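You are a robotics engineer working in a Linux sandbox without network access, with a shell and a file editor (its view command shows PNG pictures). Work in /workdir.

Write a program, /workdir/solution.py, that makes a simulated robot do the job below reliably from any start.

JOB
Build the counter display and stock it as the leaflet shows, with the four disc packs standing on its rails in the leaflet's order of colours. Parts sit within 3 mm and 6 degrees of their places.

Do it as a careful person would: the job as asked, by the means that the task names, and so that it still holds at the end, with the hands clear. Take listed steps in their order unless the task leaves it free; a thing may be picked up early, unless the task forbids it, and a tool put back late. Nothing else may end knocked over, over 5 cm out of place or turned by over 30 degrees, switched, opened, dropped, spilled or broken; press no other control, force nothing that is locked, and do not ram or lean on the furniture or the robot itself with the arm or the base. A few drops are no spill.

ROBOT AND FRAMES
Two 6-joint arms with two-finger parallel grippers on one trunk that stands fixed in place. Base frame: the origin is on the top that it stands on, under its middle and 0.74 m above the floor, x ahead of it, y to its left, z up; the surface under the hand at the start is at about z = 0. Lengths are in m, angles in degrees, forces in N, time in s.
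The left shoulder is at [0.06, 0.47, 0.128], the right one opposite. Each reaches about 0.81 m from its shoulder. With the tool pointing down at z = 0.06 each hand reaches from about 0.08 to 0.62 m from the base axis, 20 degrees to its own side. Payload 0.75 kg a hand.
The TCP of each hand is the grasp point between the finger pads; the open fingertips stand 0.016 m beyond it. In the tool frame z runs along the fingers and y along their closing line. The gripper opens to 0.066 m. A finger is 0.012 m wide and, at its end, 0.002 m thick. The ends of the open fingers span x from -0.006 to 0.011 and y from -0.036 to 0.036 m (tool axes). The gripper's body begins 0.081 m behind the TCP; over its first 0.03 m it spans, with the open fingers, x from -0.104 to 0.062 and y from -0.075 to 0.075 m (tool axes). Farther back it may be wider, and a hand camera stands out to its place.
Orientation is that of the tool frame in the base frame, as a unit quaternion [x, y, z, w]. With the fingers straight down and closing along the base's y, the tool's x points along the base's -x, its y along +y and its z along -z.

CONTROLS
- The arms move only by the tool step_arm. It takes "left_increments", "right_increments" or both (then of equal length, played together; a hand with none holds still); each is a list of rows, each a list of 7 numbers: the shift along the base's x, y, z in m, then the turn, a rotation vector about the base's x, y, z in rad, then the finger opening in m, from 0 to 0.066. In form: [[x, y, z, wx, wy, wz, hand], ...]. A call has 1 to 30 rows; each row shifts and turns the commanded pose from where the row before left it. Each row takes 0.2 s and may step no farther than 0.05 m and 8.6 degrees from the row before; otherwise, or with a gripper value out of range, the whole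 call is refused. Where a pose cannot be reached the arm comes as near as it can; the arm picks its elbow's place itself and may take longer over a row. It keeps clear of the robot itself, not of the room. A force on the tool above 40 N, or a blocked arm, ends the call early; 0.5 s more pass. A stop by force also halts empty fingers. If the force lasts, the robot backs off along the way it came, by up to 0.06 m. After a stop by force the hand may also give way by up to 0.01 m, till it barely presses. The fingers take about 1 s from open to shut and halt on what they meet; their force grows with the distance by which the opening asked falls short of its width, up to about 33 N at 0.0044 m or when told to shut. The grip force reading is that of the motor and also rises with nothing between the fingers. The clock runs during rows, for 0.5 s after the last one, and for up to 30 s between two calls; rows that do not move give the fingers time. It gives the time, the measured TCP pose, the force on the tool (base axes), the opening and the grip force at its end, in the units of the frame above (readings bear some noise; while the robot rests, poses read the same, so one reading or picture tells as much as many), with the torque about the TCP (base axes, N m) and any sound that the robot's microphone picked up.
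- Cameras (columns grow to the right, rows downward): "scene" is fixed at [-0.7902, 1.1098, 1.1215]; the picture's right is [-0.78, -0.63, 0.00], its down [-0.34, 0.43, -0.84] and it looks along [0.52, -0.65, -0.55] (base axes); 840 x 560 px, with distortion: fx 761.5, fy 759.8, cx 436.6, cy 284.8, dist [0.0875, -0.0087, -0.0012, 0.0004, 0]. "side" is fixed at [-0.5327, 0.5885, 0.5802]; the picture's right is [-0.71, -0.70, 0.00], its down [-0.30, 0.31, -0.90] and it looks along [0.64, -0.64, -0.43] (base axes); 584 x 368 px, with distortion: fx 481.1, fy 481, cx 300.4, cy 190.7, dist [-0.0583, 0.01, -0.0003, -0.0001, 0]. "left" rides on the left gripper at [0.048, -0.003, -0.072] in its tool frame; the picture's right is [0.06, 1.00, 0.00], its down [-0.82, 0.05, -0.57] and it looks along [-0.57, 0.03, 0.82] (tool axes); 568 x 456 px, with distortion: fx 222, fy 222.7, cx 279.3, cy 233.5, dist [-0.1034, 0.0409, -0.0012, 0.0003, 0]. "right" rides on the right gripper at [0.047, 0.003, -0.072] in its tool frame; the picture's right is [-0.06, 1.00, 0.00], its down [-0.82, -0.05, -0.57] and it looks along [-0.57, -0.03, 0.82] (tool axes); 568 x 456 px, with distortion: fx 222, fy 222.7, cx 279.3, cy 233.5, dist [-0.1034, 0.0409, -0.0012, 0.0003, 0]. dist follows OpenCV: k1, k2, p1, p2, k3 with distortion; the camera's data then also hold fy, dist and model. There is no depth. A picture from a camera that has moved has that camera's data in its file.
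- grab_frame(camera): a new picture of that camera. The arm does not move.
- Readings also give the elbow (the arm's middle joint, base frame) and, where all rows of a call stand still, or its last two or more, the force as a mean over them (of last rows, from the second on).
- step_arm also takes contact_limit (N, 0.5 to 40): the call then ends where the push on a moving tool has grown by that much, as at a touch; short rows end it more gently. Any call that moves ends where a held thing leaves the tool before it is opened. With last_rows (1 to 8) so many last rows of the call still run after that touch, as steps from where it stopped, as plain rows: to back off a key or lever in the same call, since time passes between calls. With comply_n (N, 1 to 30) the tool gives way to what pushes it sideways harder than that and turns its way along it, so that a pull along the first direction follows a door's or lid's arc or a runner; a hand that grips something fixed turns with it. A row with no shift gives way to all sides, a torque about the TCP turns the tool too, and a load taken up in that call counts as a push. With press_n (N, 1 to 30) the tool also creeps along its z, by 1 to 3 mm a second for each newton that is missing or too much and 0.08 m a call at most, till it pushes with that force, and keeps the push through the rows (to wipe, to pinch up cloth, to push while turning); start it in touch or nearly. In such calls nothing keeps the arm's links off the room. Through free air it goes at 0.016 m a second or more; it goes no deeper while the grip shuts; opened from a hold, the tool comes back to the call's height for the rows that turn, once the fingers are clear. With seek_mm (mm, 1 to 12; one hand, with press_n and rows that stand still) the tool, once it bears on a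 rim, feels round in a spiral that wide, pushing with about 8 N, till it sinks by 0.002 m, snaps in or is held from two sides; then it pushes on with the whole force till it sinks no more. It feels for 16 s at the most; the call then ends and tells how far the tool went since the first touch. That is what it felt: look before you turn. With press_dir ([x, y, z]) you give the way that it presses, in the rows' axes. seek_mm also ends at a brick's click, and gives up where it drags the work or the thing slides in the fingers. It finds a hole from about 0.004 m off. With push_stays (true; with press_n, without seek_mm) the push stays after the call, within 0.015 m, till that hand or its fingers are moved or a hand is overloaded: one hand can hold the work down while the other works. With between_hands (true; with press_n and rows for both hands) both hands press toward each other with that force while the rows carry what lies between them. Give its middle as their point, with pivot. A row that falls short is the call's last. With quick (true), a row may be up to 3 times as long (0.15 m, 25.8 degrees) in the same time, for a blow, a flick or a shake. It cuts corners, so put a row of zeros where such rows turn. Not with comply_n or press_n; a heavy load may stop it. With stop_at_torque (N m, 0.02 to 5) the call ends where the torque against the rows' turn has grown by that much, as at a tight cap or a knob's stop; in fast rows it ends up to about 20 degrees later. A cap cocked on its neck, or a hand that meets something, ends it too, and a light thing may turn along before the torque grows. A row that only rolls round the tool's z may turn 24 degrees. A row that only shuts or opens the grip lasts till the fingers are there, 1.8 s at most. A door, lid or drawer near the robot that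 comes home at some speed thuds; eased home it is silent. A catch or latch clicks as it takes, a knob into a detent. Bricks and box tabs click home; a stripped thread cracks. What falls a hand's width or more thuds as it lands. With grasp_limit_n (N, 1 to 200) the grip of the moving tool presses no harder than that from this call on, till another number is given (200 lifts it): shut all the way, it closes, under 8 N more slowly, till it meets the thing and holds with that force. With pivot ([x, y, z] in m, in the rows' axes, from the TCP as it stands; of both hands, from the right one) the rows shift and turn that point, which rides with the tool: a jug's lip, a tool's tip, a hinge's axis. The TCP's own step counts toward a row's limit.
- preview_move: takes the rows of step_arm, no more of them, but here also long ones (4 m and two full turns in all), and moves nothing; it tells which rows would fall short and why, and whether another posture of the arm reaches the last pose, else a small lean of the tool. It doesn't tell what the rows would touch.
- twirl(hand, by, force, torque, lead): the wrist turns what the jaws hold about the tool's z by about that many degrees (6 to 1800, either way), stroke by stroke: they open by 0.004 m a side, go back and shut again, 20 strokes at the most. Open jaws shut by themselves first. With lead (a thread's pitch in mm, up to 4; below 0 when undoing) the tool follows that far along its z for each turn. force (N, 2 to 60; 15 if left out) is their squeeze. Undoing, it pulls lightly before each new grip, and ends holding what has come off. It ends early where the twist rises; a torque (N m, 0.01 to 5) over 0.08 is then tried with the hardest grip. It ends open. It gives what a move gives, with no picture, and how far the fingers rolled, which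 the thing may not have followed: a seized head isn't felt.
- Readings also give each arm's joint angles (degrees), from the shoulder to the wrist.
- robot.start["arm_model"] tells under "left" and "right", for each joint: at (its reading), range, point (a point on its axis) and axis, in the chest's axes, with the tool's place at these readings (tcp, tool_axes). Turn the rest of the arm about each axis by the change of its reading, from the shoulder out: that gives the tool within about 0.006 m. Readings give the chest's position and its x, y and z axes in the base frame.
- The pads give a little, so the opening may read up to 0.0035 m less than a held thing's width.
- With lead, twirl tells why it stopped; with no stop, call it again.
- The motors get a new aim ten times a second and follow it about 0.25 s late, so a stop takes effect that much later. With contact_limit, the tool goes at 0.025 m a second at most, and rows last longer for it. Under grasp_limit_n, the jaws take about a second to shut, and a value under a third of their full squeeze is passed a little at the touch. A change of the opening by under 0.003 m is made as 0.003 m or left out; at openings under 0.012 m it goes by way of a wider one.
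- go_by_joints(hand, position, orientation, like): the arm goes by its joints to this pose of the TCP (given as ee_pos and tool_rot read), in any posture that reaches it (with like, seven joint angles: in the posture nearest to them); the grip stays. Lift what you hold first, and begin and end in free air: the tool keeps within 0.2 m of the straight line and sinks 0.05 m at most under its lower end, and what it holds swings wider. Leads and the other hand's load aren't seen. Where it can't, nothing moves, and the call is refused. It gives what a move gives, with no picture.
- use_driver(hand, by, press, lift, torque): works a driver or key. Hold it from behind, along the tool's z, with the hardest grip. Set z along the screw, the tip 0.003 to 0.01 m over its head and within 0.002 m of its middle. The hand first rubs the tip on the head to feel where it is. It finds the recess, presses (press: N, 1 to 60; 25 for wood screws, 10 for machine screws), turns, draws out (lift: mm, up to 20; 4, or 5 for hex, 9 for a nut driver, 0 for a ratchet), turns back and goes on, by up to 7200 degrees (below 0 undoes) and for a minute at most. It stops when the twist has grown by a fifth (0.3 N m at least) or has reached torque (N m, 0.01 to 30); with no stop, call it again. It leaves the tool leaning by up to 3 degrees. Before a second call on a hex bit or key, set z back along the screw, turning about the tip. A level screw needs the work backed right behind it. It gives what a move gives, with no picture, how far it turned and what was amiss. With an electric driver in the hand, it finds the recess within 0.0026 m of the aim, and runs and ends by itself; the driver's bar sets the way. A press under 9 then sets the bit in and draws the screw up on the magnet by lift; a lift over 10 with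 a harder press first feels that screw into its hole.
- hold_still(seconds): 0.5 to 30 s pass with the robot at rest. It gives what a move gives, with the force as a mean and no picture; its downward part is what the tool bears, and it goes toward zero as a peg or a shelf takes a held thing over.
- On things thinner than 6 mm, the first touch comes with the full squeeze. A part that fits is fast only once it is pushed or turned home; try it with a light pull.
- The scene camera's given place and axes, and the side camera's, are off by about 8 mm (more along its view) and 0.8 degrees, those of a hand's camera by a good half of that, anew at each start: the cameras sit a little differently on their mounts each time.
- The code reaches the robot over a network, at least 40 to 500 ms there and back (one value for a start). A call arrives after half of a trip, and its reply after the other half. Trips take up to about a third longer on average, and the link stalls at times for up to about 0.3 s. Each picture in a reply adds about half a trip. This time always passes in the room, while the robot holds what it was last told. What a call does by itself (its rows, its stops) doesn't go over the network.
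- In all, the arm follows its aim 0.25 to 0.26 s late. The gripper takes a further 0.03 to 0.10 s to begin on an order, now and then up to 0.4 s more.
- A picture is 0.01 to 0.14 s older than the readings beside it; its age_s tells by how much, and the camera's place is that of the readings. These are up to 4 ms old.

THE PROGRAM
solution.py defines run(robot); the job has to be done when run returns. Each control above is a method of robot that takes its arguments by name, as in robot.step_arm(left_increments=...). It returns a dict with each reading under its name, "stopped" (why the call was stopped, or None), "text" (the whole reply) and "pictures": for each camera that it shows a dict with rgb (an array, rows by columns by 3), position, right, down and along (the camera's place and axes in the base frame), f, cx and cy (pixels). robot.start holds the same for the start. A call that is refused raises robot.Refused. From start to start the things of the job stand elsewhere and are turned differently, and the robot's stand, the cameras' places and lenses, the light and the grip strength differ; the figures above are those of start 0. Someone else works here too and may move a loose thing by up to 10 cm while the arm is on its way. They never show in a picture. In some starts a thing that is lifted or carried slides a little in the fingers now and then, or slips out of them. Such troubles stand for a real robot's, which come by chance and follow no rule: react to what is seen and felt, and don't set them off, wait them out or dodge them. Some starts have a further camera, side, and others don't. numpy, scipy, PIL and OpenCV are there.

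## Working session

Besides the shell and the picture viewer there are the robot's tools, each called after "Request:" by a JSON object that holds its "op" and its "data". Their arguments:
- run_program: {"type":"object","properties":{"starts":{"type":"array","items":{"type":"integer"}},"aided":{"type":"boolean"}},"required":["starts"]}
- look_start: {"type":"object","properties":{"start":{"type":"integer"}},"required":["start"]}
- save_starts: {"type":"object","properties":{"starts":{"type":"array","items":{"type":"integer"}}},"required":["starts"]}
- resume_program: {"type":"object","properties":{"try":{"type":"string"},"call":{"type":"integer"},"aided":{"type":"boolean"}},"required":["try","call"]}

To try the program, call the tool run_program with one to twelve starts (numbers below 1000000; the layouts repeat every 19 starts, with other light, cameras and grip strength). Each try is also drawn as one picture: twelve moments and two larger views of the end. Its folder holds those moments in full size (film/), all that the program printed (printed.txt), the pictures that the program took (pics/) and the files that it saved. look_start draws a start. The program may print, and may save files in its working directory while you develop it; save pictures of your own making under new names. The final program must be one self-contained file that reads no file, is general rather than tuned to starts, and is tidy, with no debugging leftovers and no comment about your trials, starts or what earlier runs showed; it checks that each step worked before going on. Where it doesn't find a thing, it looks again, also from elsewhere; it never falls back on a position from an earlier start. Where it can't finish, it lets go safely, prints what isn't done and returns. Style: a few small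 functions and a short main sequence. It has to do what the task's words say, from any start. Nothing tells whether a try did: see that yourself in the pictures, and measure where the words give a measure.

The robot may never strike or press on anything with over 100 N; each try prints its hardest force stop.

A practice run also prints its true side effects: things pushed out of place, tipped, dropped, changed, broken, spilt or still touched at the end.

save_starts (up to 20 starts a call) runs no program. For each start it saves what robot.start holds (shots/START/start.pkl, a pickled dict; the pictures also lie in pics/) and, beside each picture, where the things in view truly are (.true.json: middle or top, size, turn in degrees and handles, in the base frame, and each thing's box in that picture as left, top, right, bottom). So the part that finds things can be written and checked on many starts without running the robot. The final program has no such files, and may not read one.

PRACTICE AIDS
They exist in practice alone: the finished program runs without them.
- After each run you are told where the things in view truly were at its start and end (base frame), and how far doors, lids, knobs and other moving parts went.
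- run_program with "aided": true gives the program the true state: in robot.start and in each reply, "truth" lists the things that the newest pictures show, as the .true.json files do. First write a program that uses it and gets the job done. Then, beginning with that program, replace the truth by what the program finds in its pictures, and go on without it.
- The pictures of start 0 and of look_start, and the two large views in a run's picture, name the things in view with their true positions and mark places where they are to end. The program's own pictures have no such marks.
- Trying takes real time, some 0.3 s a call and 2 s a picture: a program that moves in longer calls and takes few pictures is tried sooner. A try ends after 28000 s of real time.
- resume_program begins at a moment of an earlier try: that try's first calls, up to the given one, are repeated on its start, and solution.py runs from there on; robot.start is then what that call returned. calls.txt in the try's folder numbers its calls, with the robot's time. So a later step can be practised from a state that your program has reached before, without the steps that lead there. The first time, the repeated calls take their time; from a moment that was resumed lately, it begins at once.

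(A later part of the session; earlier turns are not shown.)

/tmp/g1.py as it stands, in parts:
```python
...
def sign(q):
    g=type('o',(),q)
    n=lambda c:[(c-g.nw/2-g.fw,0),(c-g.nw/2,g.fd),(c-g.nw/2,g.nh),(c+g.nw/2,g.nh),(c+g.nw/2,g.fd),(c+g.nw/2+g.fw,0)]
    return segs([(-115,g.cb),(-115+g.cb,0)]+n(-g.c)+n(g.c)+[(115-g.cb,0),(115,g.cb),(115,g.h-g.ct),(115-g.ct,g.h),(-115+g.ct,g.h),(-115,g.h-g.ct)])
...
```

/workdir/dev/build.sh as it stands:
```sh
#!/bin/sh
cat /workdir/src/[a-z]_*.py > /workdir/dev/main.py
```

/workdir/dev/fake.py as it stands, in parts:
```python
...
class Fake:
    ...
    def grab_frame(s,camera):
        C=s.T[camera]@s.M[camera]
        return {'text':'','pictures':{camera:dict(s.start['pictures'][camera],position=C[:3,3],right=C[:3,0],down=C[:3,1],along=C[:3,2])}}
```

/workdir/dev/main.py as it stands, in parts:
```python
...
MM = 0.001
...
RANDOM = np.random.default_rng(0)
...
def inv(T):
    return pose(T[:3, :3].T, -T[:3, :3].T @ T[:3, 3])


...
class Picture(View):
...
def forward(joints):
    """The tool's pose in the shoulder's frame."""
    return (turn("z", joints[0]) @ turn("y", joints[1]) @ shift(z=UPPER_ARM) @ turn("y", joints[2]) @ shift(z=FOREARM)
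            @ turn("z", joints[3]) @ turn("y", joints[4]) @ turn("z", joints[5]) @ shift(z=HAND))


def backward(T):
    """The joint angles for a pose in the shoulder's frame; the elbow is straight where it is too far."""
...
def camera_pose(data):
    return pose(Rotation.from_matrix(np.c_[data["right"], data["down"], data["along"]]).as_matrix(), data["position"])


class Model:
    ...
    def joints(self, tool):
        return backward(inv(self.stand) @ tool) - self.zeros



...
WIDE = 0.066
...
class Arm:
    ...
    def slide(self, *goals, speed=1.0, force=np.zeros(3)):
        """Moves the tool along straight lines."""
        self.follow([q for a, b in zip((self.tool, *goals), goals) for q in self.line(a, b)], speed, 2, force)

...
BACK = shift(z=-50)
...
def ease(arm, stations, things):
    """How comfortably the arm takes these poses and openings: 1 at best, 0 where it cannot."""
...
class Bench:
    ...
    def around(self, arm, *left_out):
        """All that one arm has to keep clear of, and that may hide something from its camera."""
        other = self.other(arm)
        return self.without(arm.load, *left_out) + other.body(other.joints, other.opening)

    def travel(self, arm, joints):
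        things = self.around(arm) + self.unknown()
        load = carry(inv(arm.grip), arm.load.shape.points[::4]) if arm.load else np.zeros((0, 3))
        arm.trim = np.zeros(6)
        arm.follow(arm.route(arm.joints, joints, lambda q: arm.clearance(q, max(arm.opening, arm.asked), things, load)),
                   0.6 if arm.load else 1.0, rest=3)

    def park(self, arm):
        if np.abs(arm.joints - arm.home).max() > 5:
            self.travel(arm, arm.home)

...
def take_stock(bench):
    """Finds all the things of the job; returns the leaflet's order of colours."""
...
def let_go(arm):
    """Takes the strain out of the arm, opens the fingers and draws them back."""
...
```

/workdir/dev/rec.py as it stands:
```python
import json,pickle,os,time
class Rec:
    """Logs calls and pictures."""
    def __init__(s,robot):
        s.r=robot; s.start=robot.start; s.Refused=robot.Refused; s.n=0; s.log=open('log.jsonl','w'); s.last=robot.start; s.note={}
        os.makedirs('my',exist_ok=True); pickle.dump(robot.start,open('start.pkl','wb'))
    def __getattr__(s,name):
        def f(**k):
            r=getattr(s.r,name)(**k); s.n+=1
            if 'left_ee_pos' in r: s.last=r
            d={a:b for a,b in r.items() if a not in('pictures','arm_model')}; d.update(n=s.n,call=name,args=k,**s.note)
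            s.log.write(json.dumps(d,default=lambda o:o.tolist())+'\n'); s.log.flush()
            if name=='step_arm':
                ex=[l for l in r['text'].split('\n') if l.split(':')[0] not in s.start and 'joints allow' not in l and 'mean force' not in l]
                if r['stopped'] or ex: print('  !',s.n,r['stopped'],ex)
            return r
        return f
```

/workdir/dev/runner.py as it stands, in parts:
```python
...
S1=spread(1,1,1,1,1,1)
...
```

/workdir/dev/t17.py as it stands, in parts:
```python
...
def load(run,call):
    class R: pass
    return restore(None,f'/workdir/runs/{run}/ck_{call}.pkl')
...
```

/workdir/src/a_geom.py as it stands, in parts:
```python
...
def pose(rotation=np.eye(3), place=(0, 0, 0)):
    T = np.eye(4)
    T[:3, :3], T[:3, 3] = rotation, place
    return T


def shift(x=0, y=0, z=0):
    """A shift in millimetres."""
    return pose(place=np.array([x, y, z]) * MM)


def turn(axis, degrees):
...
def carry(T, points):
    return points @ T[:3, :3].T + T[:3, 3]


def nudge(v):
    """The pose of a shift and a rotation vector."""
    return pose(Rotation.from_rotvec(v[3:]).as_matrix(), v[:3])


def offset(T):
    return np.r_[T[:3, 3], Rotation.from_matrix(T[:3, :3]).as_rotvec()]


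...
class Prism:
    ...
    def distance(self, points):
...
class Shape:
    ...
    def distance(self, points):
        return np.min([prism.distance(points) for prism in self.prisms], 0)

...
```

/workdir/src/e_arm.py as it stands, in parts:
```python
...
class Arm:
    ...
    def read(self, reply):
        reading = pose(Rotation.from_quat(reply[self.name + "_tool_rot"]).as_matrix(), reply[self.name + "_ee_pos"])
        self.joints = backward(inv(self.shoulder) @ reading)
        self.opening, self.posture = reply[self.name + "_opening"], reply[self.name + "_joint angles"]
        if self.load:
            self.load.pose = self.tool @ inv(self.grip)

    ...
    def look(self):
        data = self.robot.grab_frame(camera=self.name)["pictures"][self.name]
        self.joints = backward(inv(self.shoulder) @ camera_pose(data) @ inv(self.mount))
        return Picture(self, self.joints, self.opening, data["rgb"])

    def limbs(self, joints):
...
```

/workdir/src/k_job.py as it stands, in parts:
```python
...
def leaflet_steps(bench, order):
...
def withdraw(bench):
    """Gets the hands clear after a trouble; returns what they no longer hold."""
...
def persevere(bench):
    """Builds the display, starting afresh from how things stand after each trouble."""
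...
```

```bash
cd /workdir && cat > dev/t20.py <<'E'
import json,sys,glob
from runner import *
def fk(j): return forward(np.array([j[0],j[1],j[3],j[4],j[5],j[6]]))
for run in ('026_start45','026_start57','020_start52'):
    L=[json.loads(l) for l in open(f'/workdir/runs/{run}/log.jsonl')]
    fs=sorted(glob.glob(f'/workdir/runs/{run}/pics/*.json'))
    G=[d for d in L if d['call']=='grab_frame']
    fs=[f for f in fs if not f.split('/')[-1].startswith('000')]
    st=pickle.load(open(f'/workdir/runs/{run}/start.pkl','rb'))
    for name,y in (('left',470),('right',-470)):
        R=[];C=[]
        for f,d in zip(fs,G):
            if d['args']['camera']!=name: continue
            prev=[e for e in L[:d['n']] if name+'_ee_pos' in e][-1]
            R.append(pose(Rotation.from_quat(prev[name+'_tool_rot']).as_matrix(),prev[name+'_ee_pos'])); C.append(camera_pose(json.load(open(f))))
        m0=inv(R[0])@C[0]
        def res(v): return np.concatenate([offset(inv(nudge(v[:6]*S1)@pose(place=r[:3,3])@nudge(np.r_[0,0,0,v[12:15]]*S1)@pose(r[:3,:3])@m0@nudge(v[6:12]*S1))@c)/S1*[1,1,1,3,3,3] for r,c in zip(R,C)]+[v[3:6]*100])
        s=least_squares(res,np.zeros(15),loss='soft_l1',f_scale=0.3)
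        r=res(s.x)[:-3].reshape(-1,6)/[1,1,1,3,3,3]
        print(run,name,len(R),'A',s.x[:3].round(2),s.x[12:].round(2),'mount',((m0@nudge(s.x[6:12]*S1))[:3,3]/MM).round(2),'rms',r.std(0).round(2),'max',np.abs(r).max(0).round(2))
E
cd dev && python t20.py; python - <<'E'
import json
L=[json.loads(l) for l in open('/workdir/runs/026_start45/log.jsonl')]
print(L[308]['text']); print(L[309])
E
```

```text
026_start45 left 65 A [-0.21  0.35 -1.03] [ 0.12 -0.01 -0.01] mount [ 47.52  -2.83 -71.53] rms [0.16 0.17 0.17 0.05 0.04 0.04] max [0.4  0.43 0.48 0.13 0.1  0.11]
026_start45 right 67 A [ 0.36 -1.05 -1.19] [ 0.1  -0.01  0.02] mount [ 47.53   2.87 -71.62] rms [0.16 0.16 0.19 0.04 0.05 0.05] max [0.4  0.38 0.6  0.1  0.09 0.11]
026_start57 left 53 A [ 0.01 -0.33 -0.94] [ 0.01 -0.    0.03] mount [ 47.45  -2.84 -71.57] rms [0.16 0.18 0.15 0.05 0.04 0.04] max [0.53 0.39 0.6  0.11 0.09 0.09]
026_start57 right 55 A [ 0.52  1.   -1.  ] [ 0.01 -0.01  0.03] mount [ 47.47   2.88 -71.46] rms [0.14 0.15 0.16 0.05 0.04 0.05] max [0.34 0.36 0.37 0.1  0.08 0.14]
020_start52 left 56 A [-0.05 -0.22 -0.83] [ 0.09 -0.08 -0.02] mount [ 46.61  -2.84 -70.26] rms [0.18 0.21 0.15 0.05 0.06 0.04] max [0.46 0.53 0.36 0.12 0.16 0.1 ]
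020_start52 right 55 A [ 0.85  0.83 -0.91] [ 0.12 -0.05 -0.04] mount [ 47.53   2.85 -71.51] rms [0.16 0.16 0.19 0.04 0.04 0.04] max [0.39 0.36 0.42 0.1  0.08 0.11]
clock: 894.1
left_ee_pos: [0.3341, 0.0714, 0.1754]
left_tool_rot: [0.949, 0.218, -0.222, 0.045]
left_force: [-6.8, 6.3, -3.0]
left_mean force: [-6.07, 6.49, -1.91]
left_moment: [0.05, -0.09, 0.1]
left_opening: 0.0659
left_grip_force: 0.1
left_joint angles: [45.6, 31.4, 0.0, 58.3, 24.8, 99.0, -106.5]
left_elbow: [0.205, 0.322, 0.353]
right_ee_pos: [0.2649, 0.0209, 0.1217]
right_tool_rot: [0.988, 0.074, 0.132, -0.006]
right_force: [2.1, 5.1, 0.7]
right_mean force: [2.12, 5.36, -0.38]
right_moment: [-0.09, -0.02, 0.02]
right_opening: 0.0186
right_grip_force: 32.6
right_joint angles: [72.5, 32.2, 0.0, 64.6, -14.2, 77.2, -113.7]
right_elbow: [0.1232, -0.2691, 0.35]
left joints allow a turn about the tool's z of: [60.0, -280.0]
chest position: [-0.0, 0.0, 0.128]
chest axes: [[1.0, 0.0, 0.0], [0.0, 1.0, 0.0], [0.0, 0.0, 1.0]]
{'stopped': None, 'text': 'taken', 'taken': '', 'n': 310, 'call': 'grab_frame', 'args': {'camera': 'left'}}
```

```bash
cd /workdir && cat > dev/t21.py <<'E'
import json,sys,glob
from runner import *
for run in ('026_start45','026_start57','020_start52','020_start50','020_start44'):
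    L=[json.loads(l) for l in open(f'/workdir/runs/{run}/log.jsonl')]
    for name,y in (('left',470),('right',-470)):
        D=[d for d in L if name+'_ee_pos' in d]
        R=[pose(Rotation.from_quat(d[name+'_tool_rot']).as_matrix(),d[name+'_ee_pos']) for d in D][::3]
        J=np.array([d[name+'_joint angles'] for d in D])[::3][:,[0,1,3,4,5,6]]
        Q=np.array([backward(inv(shift(60,y,128))@r) for r in R])
        sg=np.array([np.sign(np.polyfit(J[:,i],Q[:,i],1)[0]) for i in range(6)]); off=np.median(Q-J*sg,0)
        def res(v): return np.concatenate([offset(inv(shift(60+v[0],y+v[1],128+v[2])@forward(j*sg+off+v[3:]))@r)/S1*[1,1,1,3,3,3] for r,j in zip(R,J)])
        s=least_squares(res,np.zeros(9),loss='soft_l1',f_scale=0.5)
        print(run,name,sg,(off+s.x[3:]).round(2),'bias',s.x[:3].round(2),res(s.x).reshape(-1,6).std(0).round(2))
E
cd dev && python t21.py
```

```text
026_start45 left [-1.  1.  1. -1.  1. -1.] [ -0.    11.22 -11.22  -0.02  -0.02  -0.05] bias [0.04 0.11 0.24] [0.25 0.2  0.22 0.15 0.17 0.19]
026_start45 right [1. 1. 1. 1. 1. 1.] [  0.02  11.21 -11.21   0.    -0.01   0.06] bias [ 0.15 -0.1   0.2 ] [0.24 0.25 0.28 0.17 0.17 0.18]
026_start57 left [-1.  1.  1. -1.  1. -1.] [ -0.02  11.21 -11.22   0.    -0.    -0.06] bias [0.14 0.05 0.13] [0.21 0.22 0.27 0.15 0.18 0.21]
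026_start57 right [1. 1. 1. 1. 1. 1.] [  0.01  11.21 -11.23   0.01  -0.     0.05] bias [ 0.13 -0.09  0.09] [0.26 0.21 0.27 0.16 0.2  0.17]
020_start52 left [-1.  1.  1. -1.  1. -1.] [ -0.03  11.22 -11.2    0.01  -0.01  -0.08] bias [0.19 0.05 0.3 ] [0.22 0.2  0.27 0.18 0.19 0.17]
020_start52 right [1. 1. 1. 1. 1. 1.] [  0.01  11.22 -11.23  -0.    -0.     0.07] bias [ 0.12 -0.1   0.14] [0.24 0.23 0.25 0.15 0.18 0.18]
020_start50 left [-1.  1.  1. -1.  1. -1.] [ -0.02  11.21 -11.21   0.01  -0.02  -0.05] bias [0.07 0.09 0.1 ] [0.25 0.18 0.28 0.14 0.2  0.18]
020_start50 right [1. 1. 1. 1. 1. 1.] [ -0.01  11.24 -11.25   0.01  -0.03   0.04] bias [-0.16 -0.15  0.2 ] [0.23 0.21 0.25 0.17 0.18 0.15]
020_start44 left [-1.  1.  1. -1.  1. -1.] [ -0.01  11.23 -11.22  -0.02  -0.02  -0.06] bias [-0.    0.16  0.21] [0.26 0.22 0.24 0.17 0.16 0.19]
020_start44 right [1. 1. 1. 1. 1. 1.] [ -0.    11.21 -11.18   0.01  -0.04   0.04] bias [ 0.14 -0.06  0.34] [0.24 0.23 0.28 0.18 0.16 0.17]
```

```bash
cd /workdir && python - <<'E'
import re
p='src/e_arm.py'; s=open(p).read()
s=s.replace('''        data = self.robot.grab_frame(camera=self.name)["pictures"][self.name]
        self.joints = backward(inv(self.shoulder) @ camera_pose(data) @ inv(self.mount))
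        return Picture(self, self.joints, self.opening, data["rgb"])
''','''        reply = self.robot.grab_frame(camera=self.name)
        return Picture(self, self.joints, self.opening, reply["pictures"][self.name]["rgb"])
''')
open(p,'w').write(s)
E
ls runs/026_start45/my | head -20; cat dev/ov.py; python dev/ov.py 026_start45 3 4 5 6
```

```text
001_rack.jpg
002_side.jpg
003_side.jpg
004_side.jpg
005_side.jpg
006_side.jpg
007_side.jpg
008_side.jpg
009_base.jpg
010_side.jpg
011_base.jpg
012_side.jpg
013_base.jpg
014_side.jpg
015_rack.jpg
016_side.jpg
017_base.jpg
018_side.jpg
019_base.jpg
020_side.jpg
import cv2,numpy as np,sys,glob
run=sys.argv[1]; ims=[]
for n in sys.argv[2:]:
    im=cv2.imread(glob.glob(f'/workdir/runs/{run}/my/{int(n):03d}_*')[0])
    if im.shape[1]<1000: im=np.hstack([im,0*im])
    ims.append(im)
im=np.vstack(ims); im=(255*(im/255.)**0.7).astype(np.uint8)
if len(ims)>2: im=cv2.resize(im,None,fx=.7,fy=.7,interpolation=cv2.INTER_AREA)
cv2.imwrite('/workdir/v/a.png',im)
```

```bash
cd /workdir && python dev/ov.py 026_start45 3 8
```

```text
(no output)
```

View /workdir/v/a.png

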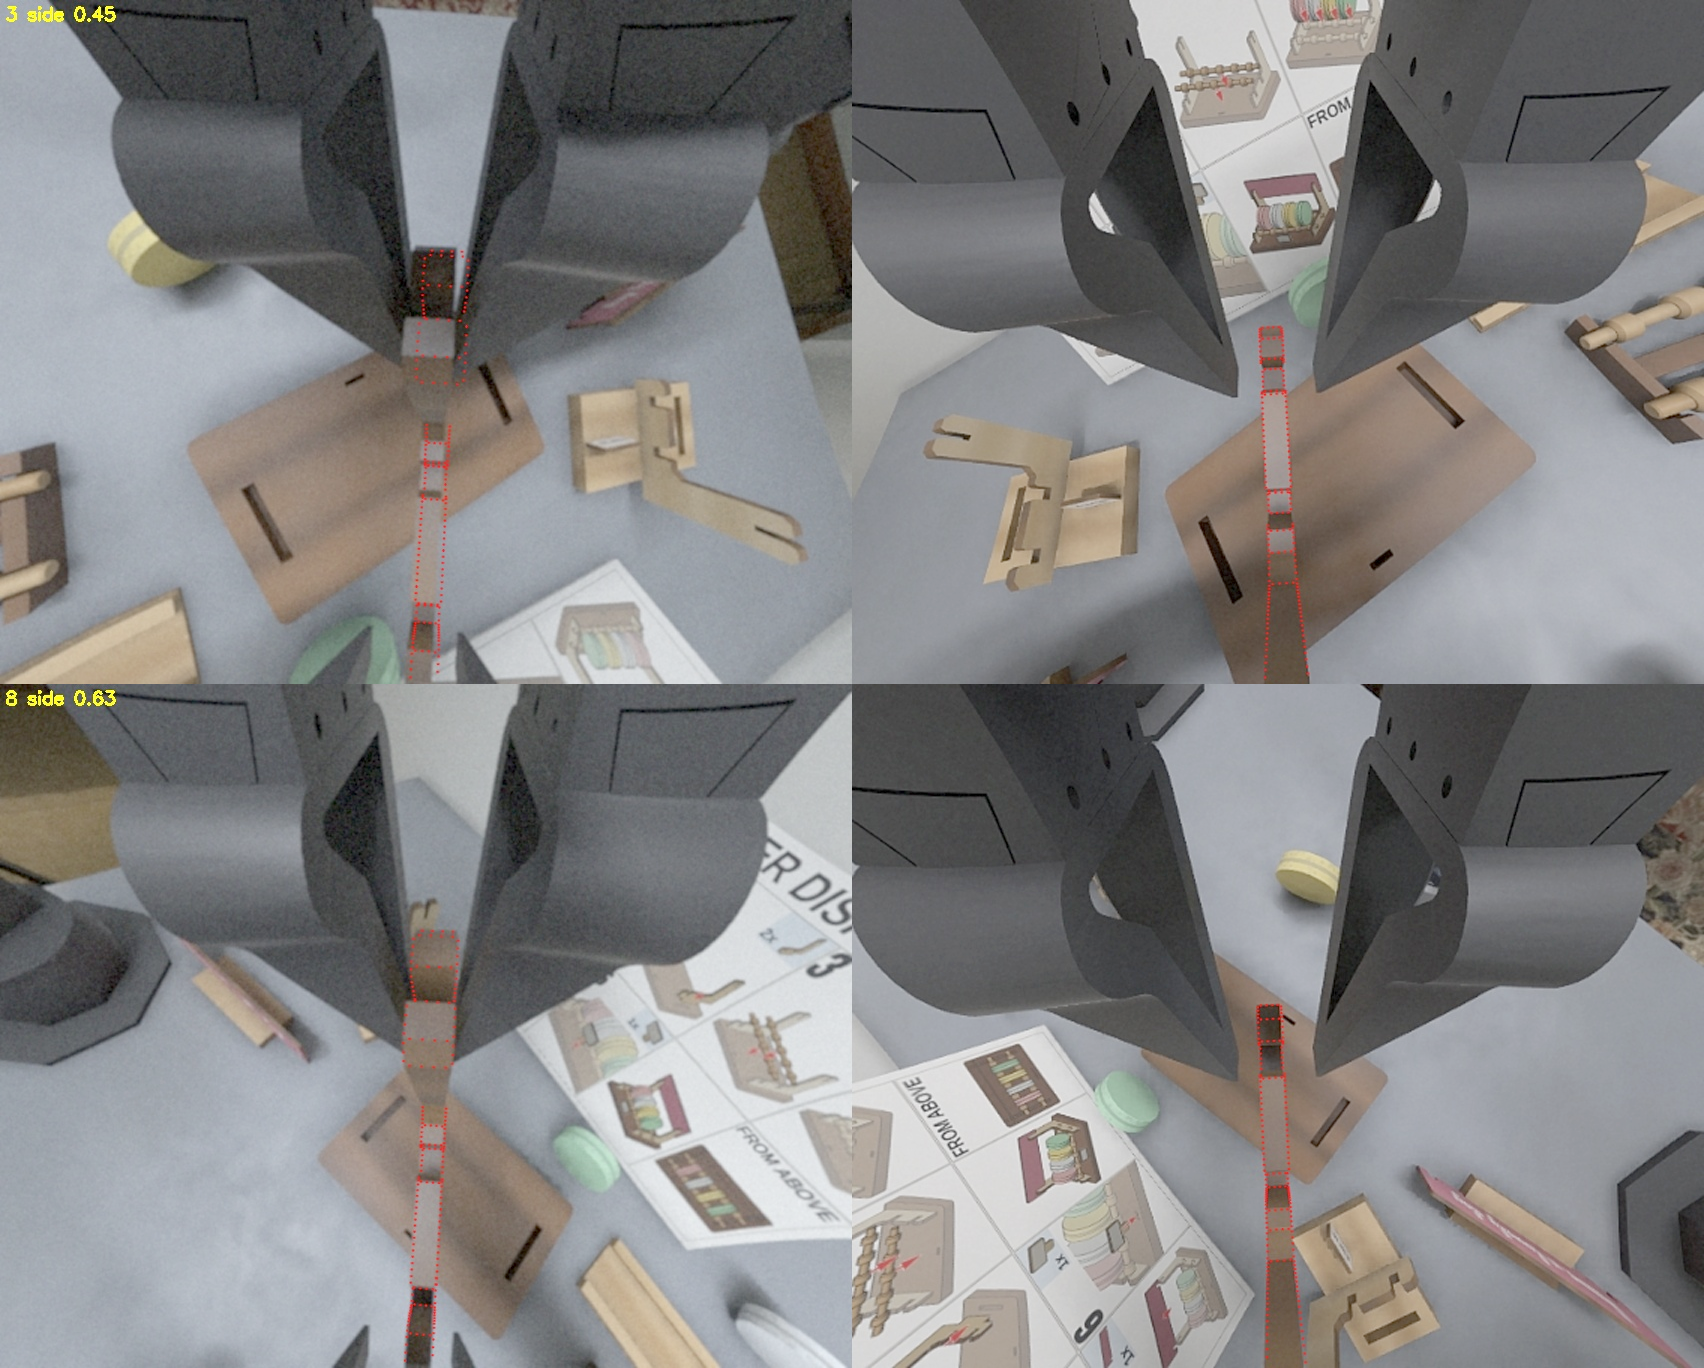

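```bash
cd /workdir && cat >> src/k_job.py <<'E'


def lay_down(bench, arm):
    """Lowers the held part onto a free spot of the table and lets it go there."""
    things = bench.around(arm)
    for x, y, yaw in RANDOM.uniform((120, -350, -180), (480, 350, 180), (2000, 3)):
        tool = shift(x, y) @ turn("z", yaw) @ pose(arm.tool[:3, :3])
        points = carry(tool @ inv(arm.grip), arm.load.shape.points[::3])
        raised = pose(place=(0, 0, -points[:, 2].min()))
        tool, points = raised @ tool, carry(raised, points)
        if distance(points, things) > 0.025 and ease(arm, [(tool, WIDE), (tool @ BACK, WIDE)], things) > 0.2:
            bench.travel(arm, arm.model.joints(shift(z=50) @ tool))
            arm.slide(tool, speed=0.5)
            return let_go(arm)


def give_up(bench, reason):
    """Empties and parks the hands, and tells what is not done."""
    with contextlib.suppress(Trouble):
        withdraw(bench)
    for arm in bench.arms:
        with contextlib.suppress(Trouble):
            if arm.load:
                lay_down(bench, arm)
            bench.park(arm)
    missing = [step.parts[0].name for step in bench.steps if not step.part] if bench.steps else ["all parts"]
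    print(f"Not finished, as {reason}. Not in place: {', '.join(missing) or 'none, but the last look failed'}.")


def run(robot):
    bench = Bench(robot)
    try:
        order = take_stock(bench)
        bench.steps = leaflet_steps(bench, order)
        persevere(bench)
        print("The display is built and stocked:", ", ".join(order))
    except (Trouble, robot.Refused) as reason:
        give_up(bench, reason)
E
sh dev/build.sh && cat solution.py && cd dev && python -c "import main"
```

```text
import sys; sys.path.insert(0,'/workdir/dev')
from runner import *
def run(robot): whole(robot)
```

Request:
{"op": "run_program", "data": {"starts": [46,47,48,49,51,53]}}

```text
start 46: the program ran to its end; ended at 1097 s after 361 calls; force stops 0; side effects: di pink is still touched; picture: runs/027_start46/film.png
truly, at the start (base frame, m): display base middle [0.3, 0.028, 0.011], turned -89.0 degrees; display side middle [0.356, 0.321, 0.069], turned -86.0 degrees; display side middle [0.359, 0.266, 0.069], turned -86.0 degrees; price tag middle [0.358, 0.214, 0.025], turned -86.0 degrees; header sign middle [0.098, 0.186, 0.035], turned -126.0 degrees; beaded rail middle [0.195, -0.259, 0.019], turned -78.0 degrees; beaded rail middle [0.246, -0.248, 0.019], turned -78.0 degrees; disc pack middle [0.195, -0.027, 0.035], turned -173.0 degrees; disc pack middle [0.125, -0.018, 0.035], turned 108.0 degrees; disc pack middle [0.25, -0.429, 0.035], turned -37.0 degrees; disc pack middle [0.446, -0.363, 0.035], turned 31.0 degrees; pack rest middle [0.37, -0.245, 0.007], turned -90.0 degrees; rail rest middle [0.22, -0.254, 0.011], turned -78.0 degrees; parts rack middle [0.354, 0.266, 0.01], turned -86.0 degrees; leaflet middle [0.567, 0.07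, 0.133], turned -88.0 degrees; sign rest middle [0.098, 0.186, 0.008], turned -126.0 degrees
truly, at the end (base frame, m): display base middle [0.299, 0.03, 0.011], turned -89.0 degrees; display side middle [0.305, 0.127, 0.071], turned -89.0 degrees; display side middle [0.309, -0.067, 0.071], turned -89.0 degrees; price tag middle [0.357, 0.216, 0.025], turned -86.0 degrees; header sign middle [0.098, 0.186, 0.035], turned -126.0 degrees; beaded rail middle [0.315, 0.029, 0.042], turned -89.0 degrees; beaded rail middle [0.268, 0.028, 0.042], turned 91.0 degrees; disc pack middle [0.29, 0.091, 0.096], turned -89.0 degrees; disc pack middle [0.125, -0.018, 0.035], turned 108.0 degrees; disc pack middle [0.25, -0.429, 0.035], turned -37.0 degrees; disc pack middle [0.446, -0.363, 0.035], turned 31.0 degrees; parts rack middle [0.354, 0.268, 0.01], turned -86.0 degrees; sign rest middle [0.098, 0.186, 0.008], turned -126.0 degrees; leaflet middle [0.567, 0.07, 0.133], turned -88.0 degrees; rail rest middle [0.219, -0.254, 0.011], turned -78.0 degrees; pack rest middle [0.37, -0.245, 0.007], turned -90.0 degrees
TROUBLE 231 3 the base is not where it was
TROUBLE 291 4 the base is not where it was
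TROUBLE 315 4 the base is not where it was
TROUBLE 337 4 the base is not where it was
TROUBLE 361 4 the base is not where it was
GAVE UP

start 47: the program ran to its end; ended at 1359 s after 507 calls; force stops 0; side effects: di yellow is still touched; picture: runs/027_start47/film.png
truly, at the start (base frame, m): display base middle [0.219, -0.027, 0.011], turned -146.0 degrees; display side middle [0.417, 0.304, 0.069], turned -86.0 degrees; display side middle [0.421, 0.249, 0.069], turned -86.0 degrees; price tag middle [0.42, 0.197, 0.025], turned -86.0 degrees; header sign middle [0.291, 0.272, 0.035], turned -66.0 degrees; beaded rail middle [0.264, -0.301, 0.019], turned -85.0 degrees; beaded rail middle [0.316, -0.297, 0.019], turned -85.0 degrees; disc pack middle [0.536, -0.453, 0.035], turned -123.0 degrees; disc pack middle [0.43, -0.065, 0.035], turned -136.0 degrees; disc pack middle [0.53, -0.378, 0.035], turned -73.0 degrees; disc pack middle [0.145, -0.229, 0.035], turned 8.0 degrees; sign rest middle [0.291, 0.272, 0.008], turned -66.0 degrees; parts rack middle [0.416, 0.249, 0.01], turned -86.0 degrees; rail rest middle [0.289, -0.299, 0.011], turned -85.0 degrees; pack rest middle [0.42, -0.295, 0.007], turned -90.0 degrees; leaflet middle [0.617, 0.02, 0.133], turned -88.0 degrees
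truly, at the end (base frame, m): display base middle [0.223, -0.021, 0.011], turned -147.0 degrees; display side middle [0.309, 0.026, 0.071], turned -147.0 degrees; display side middle [0.145, -0.08, 0.071], turned -147.0 degrees; price tag middle [0.42, 0.199, 0.025], turned -85.0 degrees; header sign middle [0.291, 0.272, 0.035], turned -66.0 degrees; beaded rail middle [0.232, -0.035, 0.042], turned 33.0 degrees; beaded rail middle [0.206, 0.007, 0.042], turned 33.0 degrees; disc pack middle [0.272, 0.02, 0.073], turned 33.0 degrees; disc pack middle [0.236, -0.003, 0.073], turned -147.0 degrees; disc pack middle [0.202, -0.027, 0.074], turned 33.0 degrees; disc pack middle [0.145, -0.229, 0.035], turned 8.0 degrees; sign rest middle [0.291, 0.272, 0.008], turned -66.0 degrees; rail rest middle [0.288, -0.299, 0.011], turned -85.0 degrees; parts rack middle [0.416, 0.251, 0.01], turned -85.0 degrees; pack rest middle [0.42, -0.295, 0.007], turned -90.0 degrees; leaflet middle [0.617, 0.02, 0.133], turned -88.0 degrees
TROUBLE 219 2 the base is not where it was
TROUBLE 288 3 the base is not where it was
TROUBLE 323 3 the base is not where it was
TROUBLE 469 6 the base is not where it was
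TROUBLE 507 6 the base is not where it was
GAVE UP

start 48: the program ran to its end; ended at 1061 s after 357 calls; force stops 0; side effects: di rail0 is still touched; picture: runs/027_start48/film.png
truly, at the start (base frame, m): display base middle [0.327, 0.02, 0.011], turned -98.0 degrees; display side middle [0.392, 0.348, 0.069], turned -110.0 degrees; display side middle [0.374, 0.297, 0.069], turned -110.0 degrees; price tag middle [0.351, 0.25, 0.025], turned -110.0 degrees; header sign middle [0.191, 0.203, 0.035], turned -84.0 degrees; beaded rail middle [0.223, -0.243, 0.019], turned -95.0 degrees; beaded rail middle [0.275, -0.247, 0.019], turned -95.0 degrees; disc pack middle [0.089, -0.141, 0.035], turned -40.0 degrees; disc pack middle [0.434, -0.179, 0.035], turned -17.0 degrees; disc pack middle [0.514, -0.241, 0.035], turned -98.0 degrees; disc pack middle [0.142, 0.012, 0.035], turned 74.0 degrees; pack rest middle [0.37, -0.245, 0.007], turned -90.0 degrees; rail rest middle [0.248, -0.245, 0.011], turned -95.0 degrees; sign rest middle [0.191, 0.203, 0.008], turned -84.0 degrees; parts rack middle [0.369, 0.298, 0.01], turned -110.0 degrees; leaflet middle [0.569, 0.02, 0.133], turned -90.0 degrees
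truly, at the end (base frame, m): display base middle [0.324, 0.026, 0.011], turned -97.0 degrees; display side middle [0.319, -0.071, 0.071], turned -97.0 degrees; display side middle [0.345, 0.124, 0.071], turned -97.0 degrees; price tag middle [0.351, 0.251, 0.025], turned -110.0 degrees; header sign middle [0.191, 0.203, 0.035], turned -84.0 degrees; beaded rail middle [0.341, 0.026, 0.042], turned -98.0 degrees; beaded rail middle [0.275, -0.247, 0.019], turned -95.0 degrees; disc pack middle [0.089, -0.141, 0.035], turned -40.0 degrees; disc pack middle [0.434, -0.179, 0.035], turned -17.0 degrees; disc pack middle [0.514, -0.241, 0.035], turned -98.0 degrees; disc pack middle [0.142, 0.012, 0.035], turned 74.0 degrees; sign rest middle [0.191, 0.203, 0.008], turned -84.0 degrees; leaflet middle [0.569, 0.02, 0.133], turned -90.0 degrees; parts rack middle [0.369, 0.3, 0.01], turned -110.0 degrees; pack rest middle [0.37, -0.245, 0.007], turned -90.0 degrees; rail rest middle [0.248, -0.245, 0.011], turned -95.0 degrees
TROUBLE 199 2 the base is not where it was
TROUBLE 238 2 the base is not where it was
TROUBLE 278 2 the base is not where it was
TROUBLE 320 2 the base is not where it was
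TROUBLE 357 2 the base is not where it was
GAVE UP

start 49: the program ran to its end; ended at 1139 s after 465 calls; force stops 0; side effects: di pink is still touched; picture: runs/027_start49/film.png
truly, at the start (base frame, m): display base middle [0.245, 0.012, 0.011], turned 157.0 degrees; display side middle [0.34, 0.317, 0.069], turned -59.0 degrees; display side middle [0.368, 0.27, 0.069], turned -59.0 degrees; price tag middle [0.39, 0.222, 0.025], turned -59.0 degrees; header sign middle [0.211, 0.316, 0.035], turned -99.0 degrees; beaded rail middle [0.215, -0.245, 0.019], turned -90.0 degrees; beaded rail middle [0.267, -0.245, 0.019], turned -90.0 degrees; disc pack middle [0.467, -0.441, 0.035], turned 178.0 degrees; disc pack middle [0.487, -0.271, 0.035], turned 151.0 degrees; disc pack middle [0.318, -0.31, 0.035], turned 14.0 degrees; disc pack middle [0.114, -0.158, 0.035], turned 86.0 degrees; pack rest middle [0.37, -0.245, 0.007], turned -90.0 degrees; rail rest middle [0.24, -0.245, 0.011], turned -90.0 degrees; parts rack middle [0.364, 0.267, 0.01], turned -59.0 degrees; leaflet middle [0.556, 0.002, 0.133], turned -91.0 degrees; sign rest middle [0.211, 0.316, 0.008], turned -99.0 degrees
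truly, at the end (base frame, m): display base middle [0.242, 0.012, 0.011], turned 156.0 degrees; display side middle [0.328, -0.035, 0.071], turned 156.0 degrees; display side middle [0.15, 0.044, 0.071], turned 156.0 degrees; price tag middle [0.387, 0.228, 0.025], turned -59.0 degrees; header sign middle [0.211, 0.316, 0.035], turned -99.0 degrees; beaded rail middle [0.235, -0.004, 0.042], turned 156.0 degrees; beaded rail middle [0.255, 0.041, 0.042], turned 156.0 degrees; disc pack middle [0.302, -0.007, 0.073], turned 156.0 degrees; disc pack middle [0.487, -0.271, 0.035], turned 151.0 degrees; disc pack middle [0.318, -0.31, 0.035], turned 14.0 degrees; disc pack middle [0.114, -0.158, 0.035], turned 86.0 degrees; leaflet middle [0.556, 0.002, 0.133], turned -91.0 degrees; parts rack middle [0.361, 0.272, 0.01], turned -59.0 degrees; rail rest middle [0.241, -0.245, 0.011], turned -90.0 degrees; pack rest middle [0.37, -0.245, 0.007], turned -90.0 degrees; sign rest middle [0.211, 0.316, 0.008], turned -99.0 degrees
TROUBLE 184 2 the base is not where it was
TROUBLE 269 3 the base is not where it was
TROUBLE 351 3 the base is not where it was
TROUBLE 387 3 the base is not where it was
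TROUBLE 465 4 the base is not where it was
GAVE UP

start 51: the program ran to its end; ended at 1377 s after 486 calls; force stops 0; side effects: di rail1 is still touched; picture: runs/027_start51/film.png
truly, at the start (base frame, m): display base middle [0.363, -0.025, 0.011], turned -91.0 degrees; display side middle [0.419, 0.252, 0.069], turned -94.0 degrees; display side middle [0.415, 0.197, 0.069], turned -94.0 degrees; price tag middle [0.406, 0.146, 0.025], turned -94.0 degrees; header sign middle [0.181, 0.131, 0.035], turned -63.0 degrees; beaded rail middle [0.253, -0.327, 0.019], turned -88.0 degrees; beaded rail middle [0.305, -0.325, 0.019], turned -88.0 degrees; disc pack middle [0.077, -0.088, 0.035], turned -174.0 degrees; disc pack middle [0.493, -0.06, 0.035], turned -171.0 degrees; disc pack middle [0.527, -0.295, 0.035], turned 35.0 degrees; disc pack middle [0.235, -0.131, 0.035], turned 171.0 degrees; parts rack middle [0.41, 0.198, 0.01], turned -94.0 degrees; sign rest middle [0.181, 0.131, 0.008], turned -63.0 degrees; rail rest middle [0.279, -0.326, 0.011], turned -88.0 degrees; pack rest middle [0.42, -0.295, 0.007], turned -90.0 degrees; leaflet middle [0.624, -0.014, 0.133], turned -91.0 degrees
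truly, at the end (base frame, m): display base middle [0.363, -0.026, 0.011], turned -91.0 degrees; display side middle [0.368, -0.123, 0.071], turned -91.0 degrees; display side middle [0.373, 0.071, 0.071], turned -91.0 degrees; price tag middle [0.406, 0.147, 0.025], turned -93.0 degrees; header sign middle [0.181, 0.131, 0.035], turned -63.0 degrees; beaded rail middle [0.38, -0.026, 0.042], turned 89.0 degrees; beaded rail middle [0.329, -0.029, 0.075], turned -91.0 degrees; disc pack middle [0.077, -0.088, 0.035], turned -174.0 degrees; disc pack middle [0.493, -0.06, 0.035], turned -171.0 degrees; disc pack middle [0.527, -0.295, 0.035], turned 35.0 degrees; disc pack middle [0.235, -0.131, 0.035], turned 171.0 degrees; sign rest middle [0.181, 0.131, 0.008], turned -63.0 degrees; parts rack middle [0.409, 0.199, 0.01], turned -93.0 degrees; leaflet middle [0.624, -0.014, 0.133], turned -91.0 degrees; pack rest middle [0.42, -0.295, 0.007], turned -90.0 degrees; rail rest middle [0.278, -0.326, 0.011], turned -88.0 degrees
TROUBLE 230 3 the right arm was stopped: stopped in row 10 (right hand): the held thing left the tool; the commanded pose is now the measured one
TROUBLE 272 3 the base is not where it was
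TROUBLE 351 3 the base is not where it was
TROUBLE 402 3 the base is not where it was
TROUBLE 486 3 the base is not where it was
GAVE UP

start 53: the program ran to its end; ended at 1077 s after 439 calls; force stops 0; side effects: di rail1 is still touched; picture: runs/027_start53/film.png
truly, at the start (base frame, m): display base middle [0.375, 0.032, 0.011], turned -92.0 degrees; display side middle [0.408, 0.315, 0.069], turned -101.0 degrees; display side middle [0.397, 0.261, 0.069], turned -101.0 degrees; price tag middle [0.382, 0.211, 0.025], turned -101.0 degrees; header sign middle [0.205, 0.207, 0.035], turned -65.0 degrees; beaded rail middle [0.257, -0.25, 0.019], turned -99.0 degrees; beaded rail middle [0.308, -0.258, 0.019], turned -99.0 degrees; disc pack middle [0.236, -0.034, 0.035], turned 140.0 degrees; disc pack middle [0.536, -0.43, 0.035], turned -70.0 degrees; disc pack middle [0.155, -0.125, 0.035], turned -28.0 degrees; disc pack middle [0.556, -0.159, 0.035], turned 170.0 degrees; parts rack middle [0.392, 0.262, 0.01], turned -101.0 degrees; sign rest middle [0.205, 0.207, 0.008], turned -65.0 degrees; rail rest middle [0.282, -0.254, 0.011], turned -99.0 degrees; leaflet middle [0.606, 0.114, 0.133], turned -93.0 degrees; pack rest middle [0.42, -0.245, 0.007], turned -90.0 degrees
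truly, at the end (base frame, m): display base middle [0.373, 0.038, 0.011], turned -92.0 degrees; display side middle [0.383, 0.135, 0.071], turned -92.0 degrees; display side middle [0.377, -0.059, 0.071], turned -92.0 degrees; price tag middle [0.382, 0.212, 0.025], turned -101.0 degrees; header sign middle [0.205, 0.207, 0.035], turned -65.0 degrees; beaded rail middle [0.389, 0.038, 0.042], turned -92.0 degrees; beaded rail middle [0.342, 0.04, 0.069], turned -91.0 degrees; disc pack middle [0.236, -0.034, 0.035], turned 140.0 degrees; disc pack middle [0.536, -0.43, 0.035], turned -70.0 degrees; disc pack middle [0.155, -0.125, 0.035], turned -28.0 degrees; disc pack middle [0.556, -0.159, 0.035], turned 170.0 degrees; parts rack middle [0.392, 0.263, 0.01], turned -101.0 degrees; sign rest middle [0.205, 0.207, 0.008], turned -65.0 degrees; leaflet middle [0.606, 0.114, 0.133], turned -93.0 degrees; pack rest middle [0.42, -0.245, 0.007], turned -90.0 degrees; rail rest middle [0.282, -0.254, 0.011], turned -99.0 degrees
TROUBLE 227 2 the base is not where it was
TROUBLE 297 3 the base is not where it was
TROUBLE 330 3 the base is not where it was
TROUBLE 417 3 the base is not where it was
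TROUBLE 439 3 the base is not where it was
GAVE UP
```

```bash
cd /workdir; grep -v feel runs/027_start48/debug.txt | head -100; ls runs/027_start48/my | head -50 | tr '\n' ' '
```

```text
   calibration [0.88 0.84 0.86 0.85 0.87 0.82 0.88 0.91 0.91 0.92 0.9  0.88 0.91 0.86] [0.3 0.5 0.1 0.5 0.6 0.7 1.  0.6 0.6 0.8 0.4 0.5 0.5 0.6]
   found plan walnut 0.77 0.37 [ 0.513 -0.129  0.061]
   found rack beech 0.74 0.43 [0.376 0.3   0.011]
   found sign rest beech 0.83 0.35 [0.198 0.205 0.007]
   found rail rest walnut 0.66 0.68 [ 0.257 -0.244  0.011]
   found pack rest beech 0.74 0.55 [ 0.379 -0.243  0.009]
   found pack pink 0.88 0.8 [ 0.096 -0.14   0.035]
   found pack yellow 0.85 0.63 [ 0.524 -0.24   0.033]
   found pack green 0.82 0.81 [0.15  0.013 0.035]
   found pack white 0.87 0.67 [ 0.443 -0.177  0.034]
   order ('pink', 'white', 'yellow', 'green') 3.0
CHECKPOINT 75 stock
   workability 0.45
side  0.45 left 0.87 grip 10 left 0.51 grip 10  19 21
   pick rack 0.76 [-0.3 -0.5  0.  -0.1  0.1 -0. ]
   pick side 0.69 [-0.3 -0.6  0.1 -0.2  0.  -0. ]
      shut [ 3.3 -0.2  2.  -0.1  0.4 -0. ] 0.0078
      display 0.87 [-0.3 -0.2 -0.8 -0.   0.1 -0.1]
      grip 1 0.79 [-0.  -0.5  1.1  0.1 -0.3  0.1]
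      down [-2.1 -0.9  0.4 -0.1 12.3  0.1]
      drag [-0.1 -0.6 -0.7 -0.2 12.1  0.2]
      yaw [ 1.5  0.4 -2.   0.  12.1  0.1]
      deeper [ 1.4  0.2 -2.3  0.1 11.8  0.1]
      deeper [ 2.3  1.3 -5.6  0.7  0.4 -0.1]
      deeper [  1.7   1.3 -10.8   0.7   0.3   0.4]
      deeper [  1.5   1.1 -12.9   0.6   0.    0.3]
      display 0.75 [ 1.1 -0.5 -0.4 -0.  -0.2 -0.3]
      grip 1 0.77 [ 2.7 -0.  -1.9  0.4 -0.2 -0.1]
   set side [ 0.2  0.   0.2 -0.2  0.   0.5] 0.7
      display 0.76 [-2.7 -0.5  0.9  0.3  0.   0.3]
   inspected side 0.83 [ 0.  -0.1  0.1  0.2  0.1  0.4] 0.5
CHECKPOINT 113 fit 0
side  0.78 left 0.88 grip 12 left 0.88 grip 12  39 7
   pick rack 0.75 [ 0.6 -0.   0.2  0.1 -0.   0.1]
   pick side 0.71 [ 0.7  0.1  0.2  0.  -0.1  0.2]
      shut [ 1.3  1.   1.6 -0.1  0.1  0.1] 0.0078
      display 0.74 [-0.8 -1.8 -0.8 -0.1 -0.1 -0.7]
      grip 1 0.75 [ 0.1 -1.4 -3.3 -0.8  0.1 -0.2]
      down [-0.9  2.2 -2.8  0.4 12.1 -0. ]
      drag [ 0.5  1.  -3.4  0.1 11.8 -0.5]
      yaw [ 2.6  1.2 -4.4  0.1 11.8 -0.3]
      deeper [ 2.3  0.7 -5.5  0.1 11.4 -0.2]
      deeper [ 3.6  1.3 -8.5  0.5 -0.2  0.4]
      deeper [  3.2   1.3 -12.4   0.7  -0.4   0.4]
      deeper [  3.3   1.  -16.    0.1  -0.1   0.6]
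      display 0.76 [ 0.1 -0.8  0.2 -0.   0.  -0.3]
      grip 8 0.65 [-0.2 -0.4 -0.8 -0.3 -0.2  0. ]
   set side [-3.6 -1.1 -2.  -0.5 -0.1  0.9] 5.1
      display 0.74 [-0.9 -1.9 -0.2 -0.   0.   0.7]
      grip 1 0.7 [-0.1  0.1  0.4 -0.1  0.   0.3]
      down [-1.3 -1.  -1.4 -0.1 12.2 -0.1]
      drag [ 1.6 -0.2 -1.7 -0.4 11.6  0.6]
      yaw [ 4.9 -1.2 -1.8 -0.2 11.1  0.1]
      deeper [ 5.4 -1.6 -1.9 -0.1 11.1  0.3]
      deeper [ 2.  -1.2 -1.5  0.2 -0.5 -0.1]
      display 0.75 [ 0.4 -0.1  0.2 -0.   0.1 -0.2]
      grip 1 0.73 [ 3.5  0.9  2.3 -0.3  0.  -0.4]
      down [-1.5 -0.5 -2.2  0.1 12.   0.3]
      drag [-0.9 -0.4 -4.5 -0.6 12.   0.3]
      yaw [-0.6 -0.8 -5.  -0.5 11.8  0.5]
      deeper [-0.3 -0.9 -4.9 -0.5 11.8  0.5]
      deeper [ 0.5 -0.9 -6.4 -0.5  0.3  0.1]
      deeper [ 0.2 -0.8 -9.6 -0.2 -0.1  0.1]
      deeper [  0.2  -0.3 -14.7  -0.2  -0.1   0.2]
      display 0.83 [-3.   0.2  0.8  0.   0.   0.4]
      grip 1 0.78 [-3.3 -0.1  0.7 -0.3  0.1  0.3]
   set side [-0.2  0.   0.1 -0.5 -0.   0.2] 1.0
      display 0.8 [ 0.6  1.7  0.7  0.1 -0.1  0.7]
   inspected side 0.81 [-0.2  0.3 -0.2 -0.2  0.3 -0.2] 0.8
CHECKPOINT 174 fit 1
rail  0.88 right 0.93 grip 3 right 0.94 grip 3  44 20
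   pick rail rest 0.71 [-0.1 -0.2  0.5 -0.1 -0.1  0. ]
   pick rail 0.78 [-1.  -0.1  1.  -0.2 -0.4  0. ]
      shut [ 0.4  1.2  0.7 -0.   0.2 -0.3] 0.0165
      display 0.62 [-1.3  0.1  0.6  0.1  0.1 -0.1]
      grip 1 0.7 [ 0.8 -0.8  2.7  0.   0.5 -0.5]
      display 0.39 [ 1.5  0.1  0.4  0.  -0.2  0.9]
Looking again, as the base is not where it was.
CHECKPOINT 199 trouble
TROUBLE 199 2 the base is not where it was
   found base walnut 0.74 0.44 [0.332 0.028 0.012]
rail  0.94 right 1.00 grip 3 right 0.94 grip 3  1 20
      display 0.67 [-0.3  0.5  0.3  0.1  0.1  0.2]
      grip 1 0.71 [ 0.3  0.3 -0.2  0.1 -1.   0.1]
      display 0.41 [-1.8 -1.2 -0.6 -0.1 -0.  -0.7]
Looking again, as the base is not where it was.
CHECKPOINT 238 trouble
TROUBLE 238 2 the base is not where it was
   found base walnut 0.72 0.42 [0.332 0.028 0.011]
rail  0.94 right 1.00 grip 3 right 0.94 grip 3  1 20
      display 0.7 [-0.6  0.5  0.4  0.   0.1  0.1]
      grip 1 0.72 [ 0.2  0.2 -1.9  0.1 -0.2  0.1]
      display 0.41 [-1.3 -1.  -0.7 -0.  -0.1 -0.6]
Looking again, as the base is not where it was.
CHECKPOINT 278 trouble
TROUBLE 278 2 the base is not where it was
   found base walnut 0.74 0.43 [0.332 0.028 0.011]
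rail  0.94 right 1.00 grip 3 right 0.94 grip 3  1 20
      display 0.64 [ 0.   0.   0.5  0.1 -0.   0.2]
      grip 1 0.7 [-1.   0.1 -0.4  0.1 -0.  -0.1]
001_rack.jpg 002_side.jpg 003_base.jpg 004_side.jpg 005_base.jpg 006_side.jpg 007_base.jpg 008_side.jpg 009_rack.jpg 010_side.jpg 011_base.jpg 012_side.jpg 013_base.jpg 014_side.jpg 015_side.jpg 016_side.jpg 017_base.jpg 018_side.jpg 019_base.jpg 020_side.jpg 021_base.jpg 022_side.jpg 023_base.jpg 024_side.jpg 025_rail rest.jpg 026_rail.jpg 027_base.jpg 028_rail.jpg 029_base.jpg 030_base.jpg 031_rail.jpg 032_base.jpg 033_base.jpg 034_rail.jpg 035_base.jpg 036_base.jpg 037_rail.jpg 038_base.jpg 039_base.jpg 040_rail.jpg 041_base.jpg 
```

```bash
cd /workdir && python dev/ov.py 027_start48 27 29
```

```text
(no output)
```

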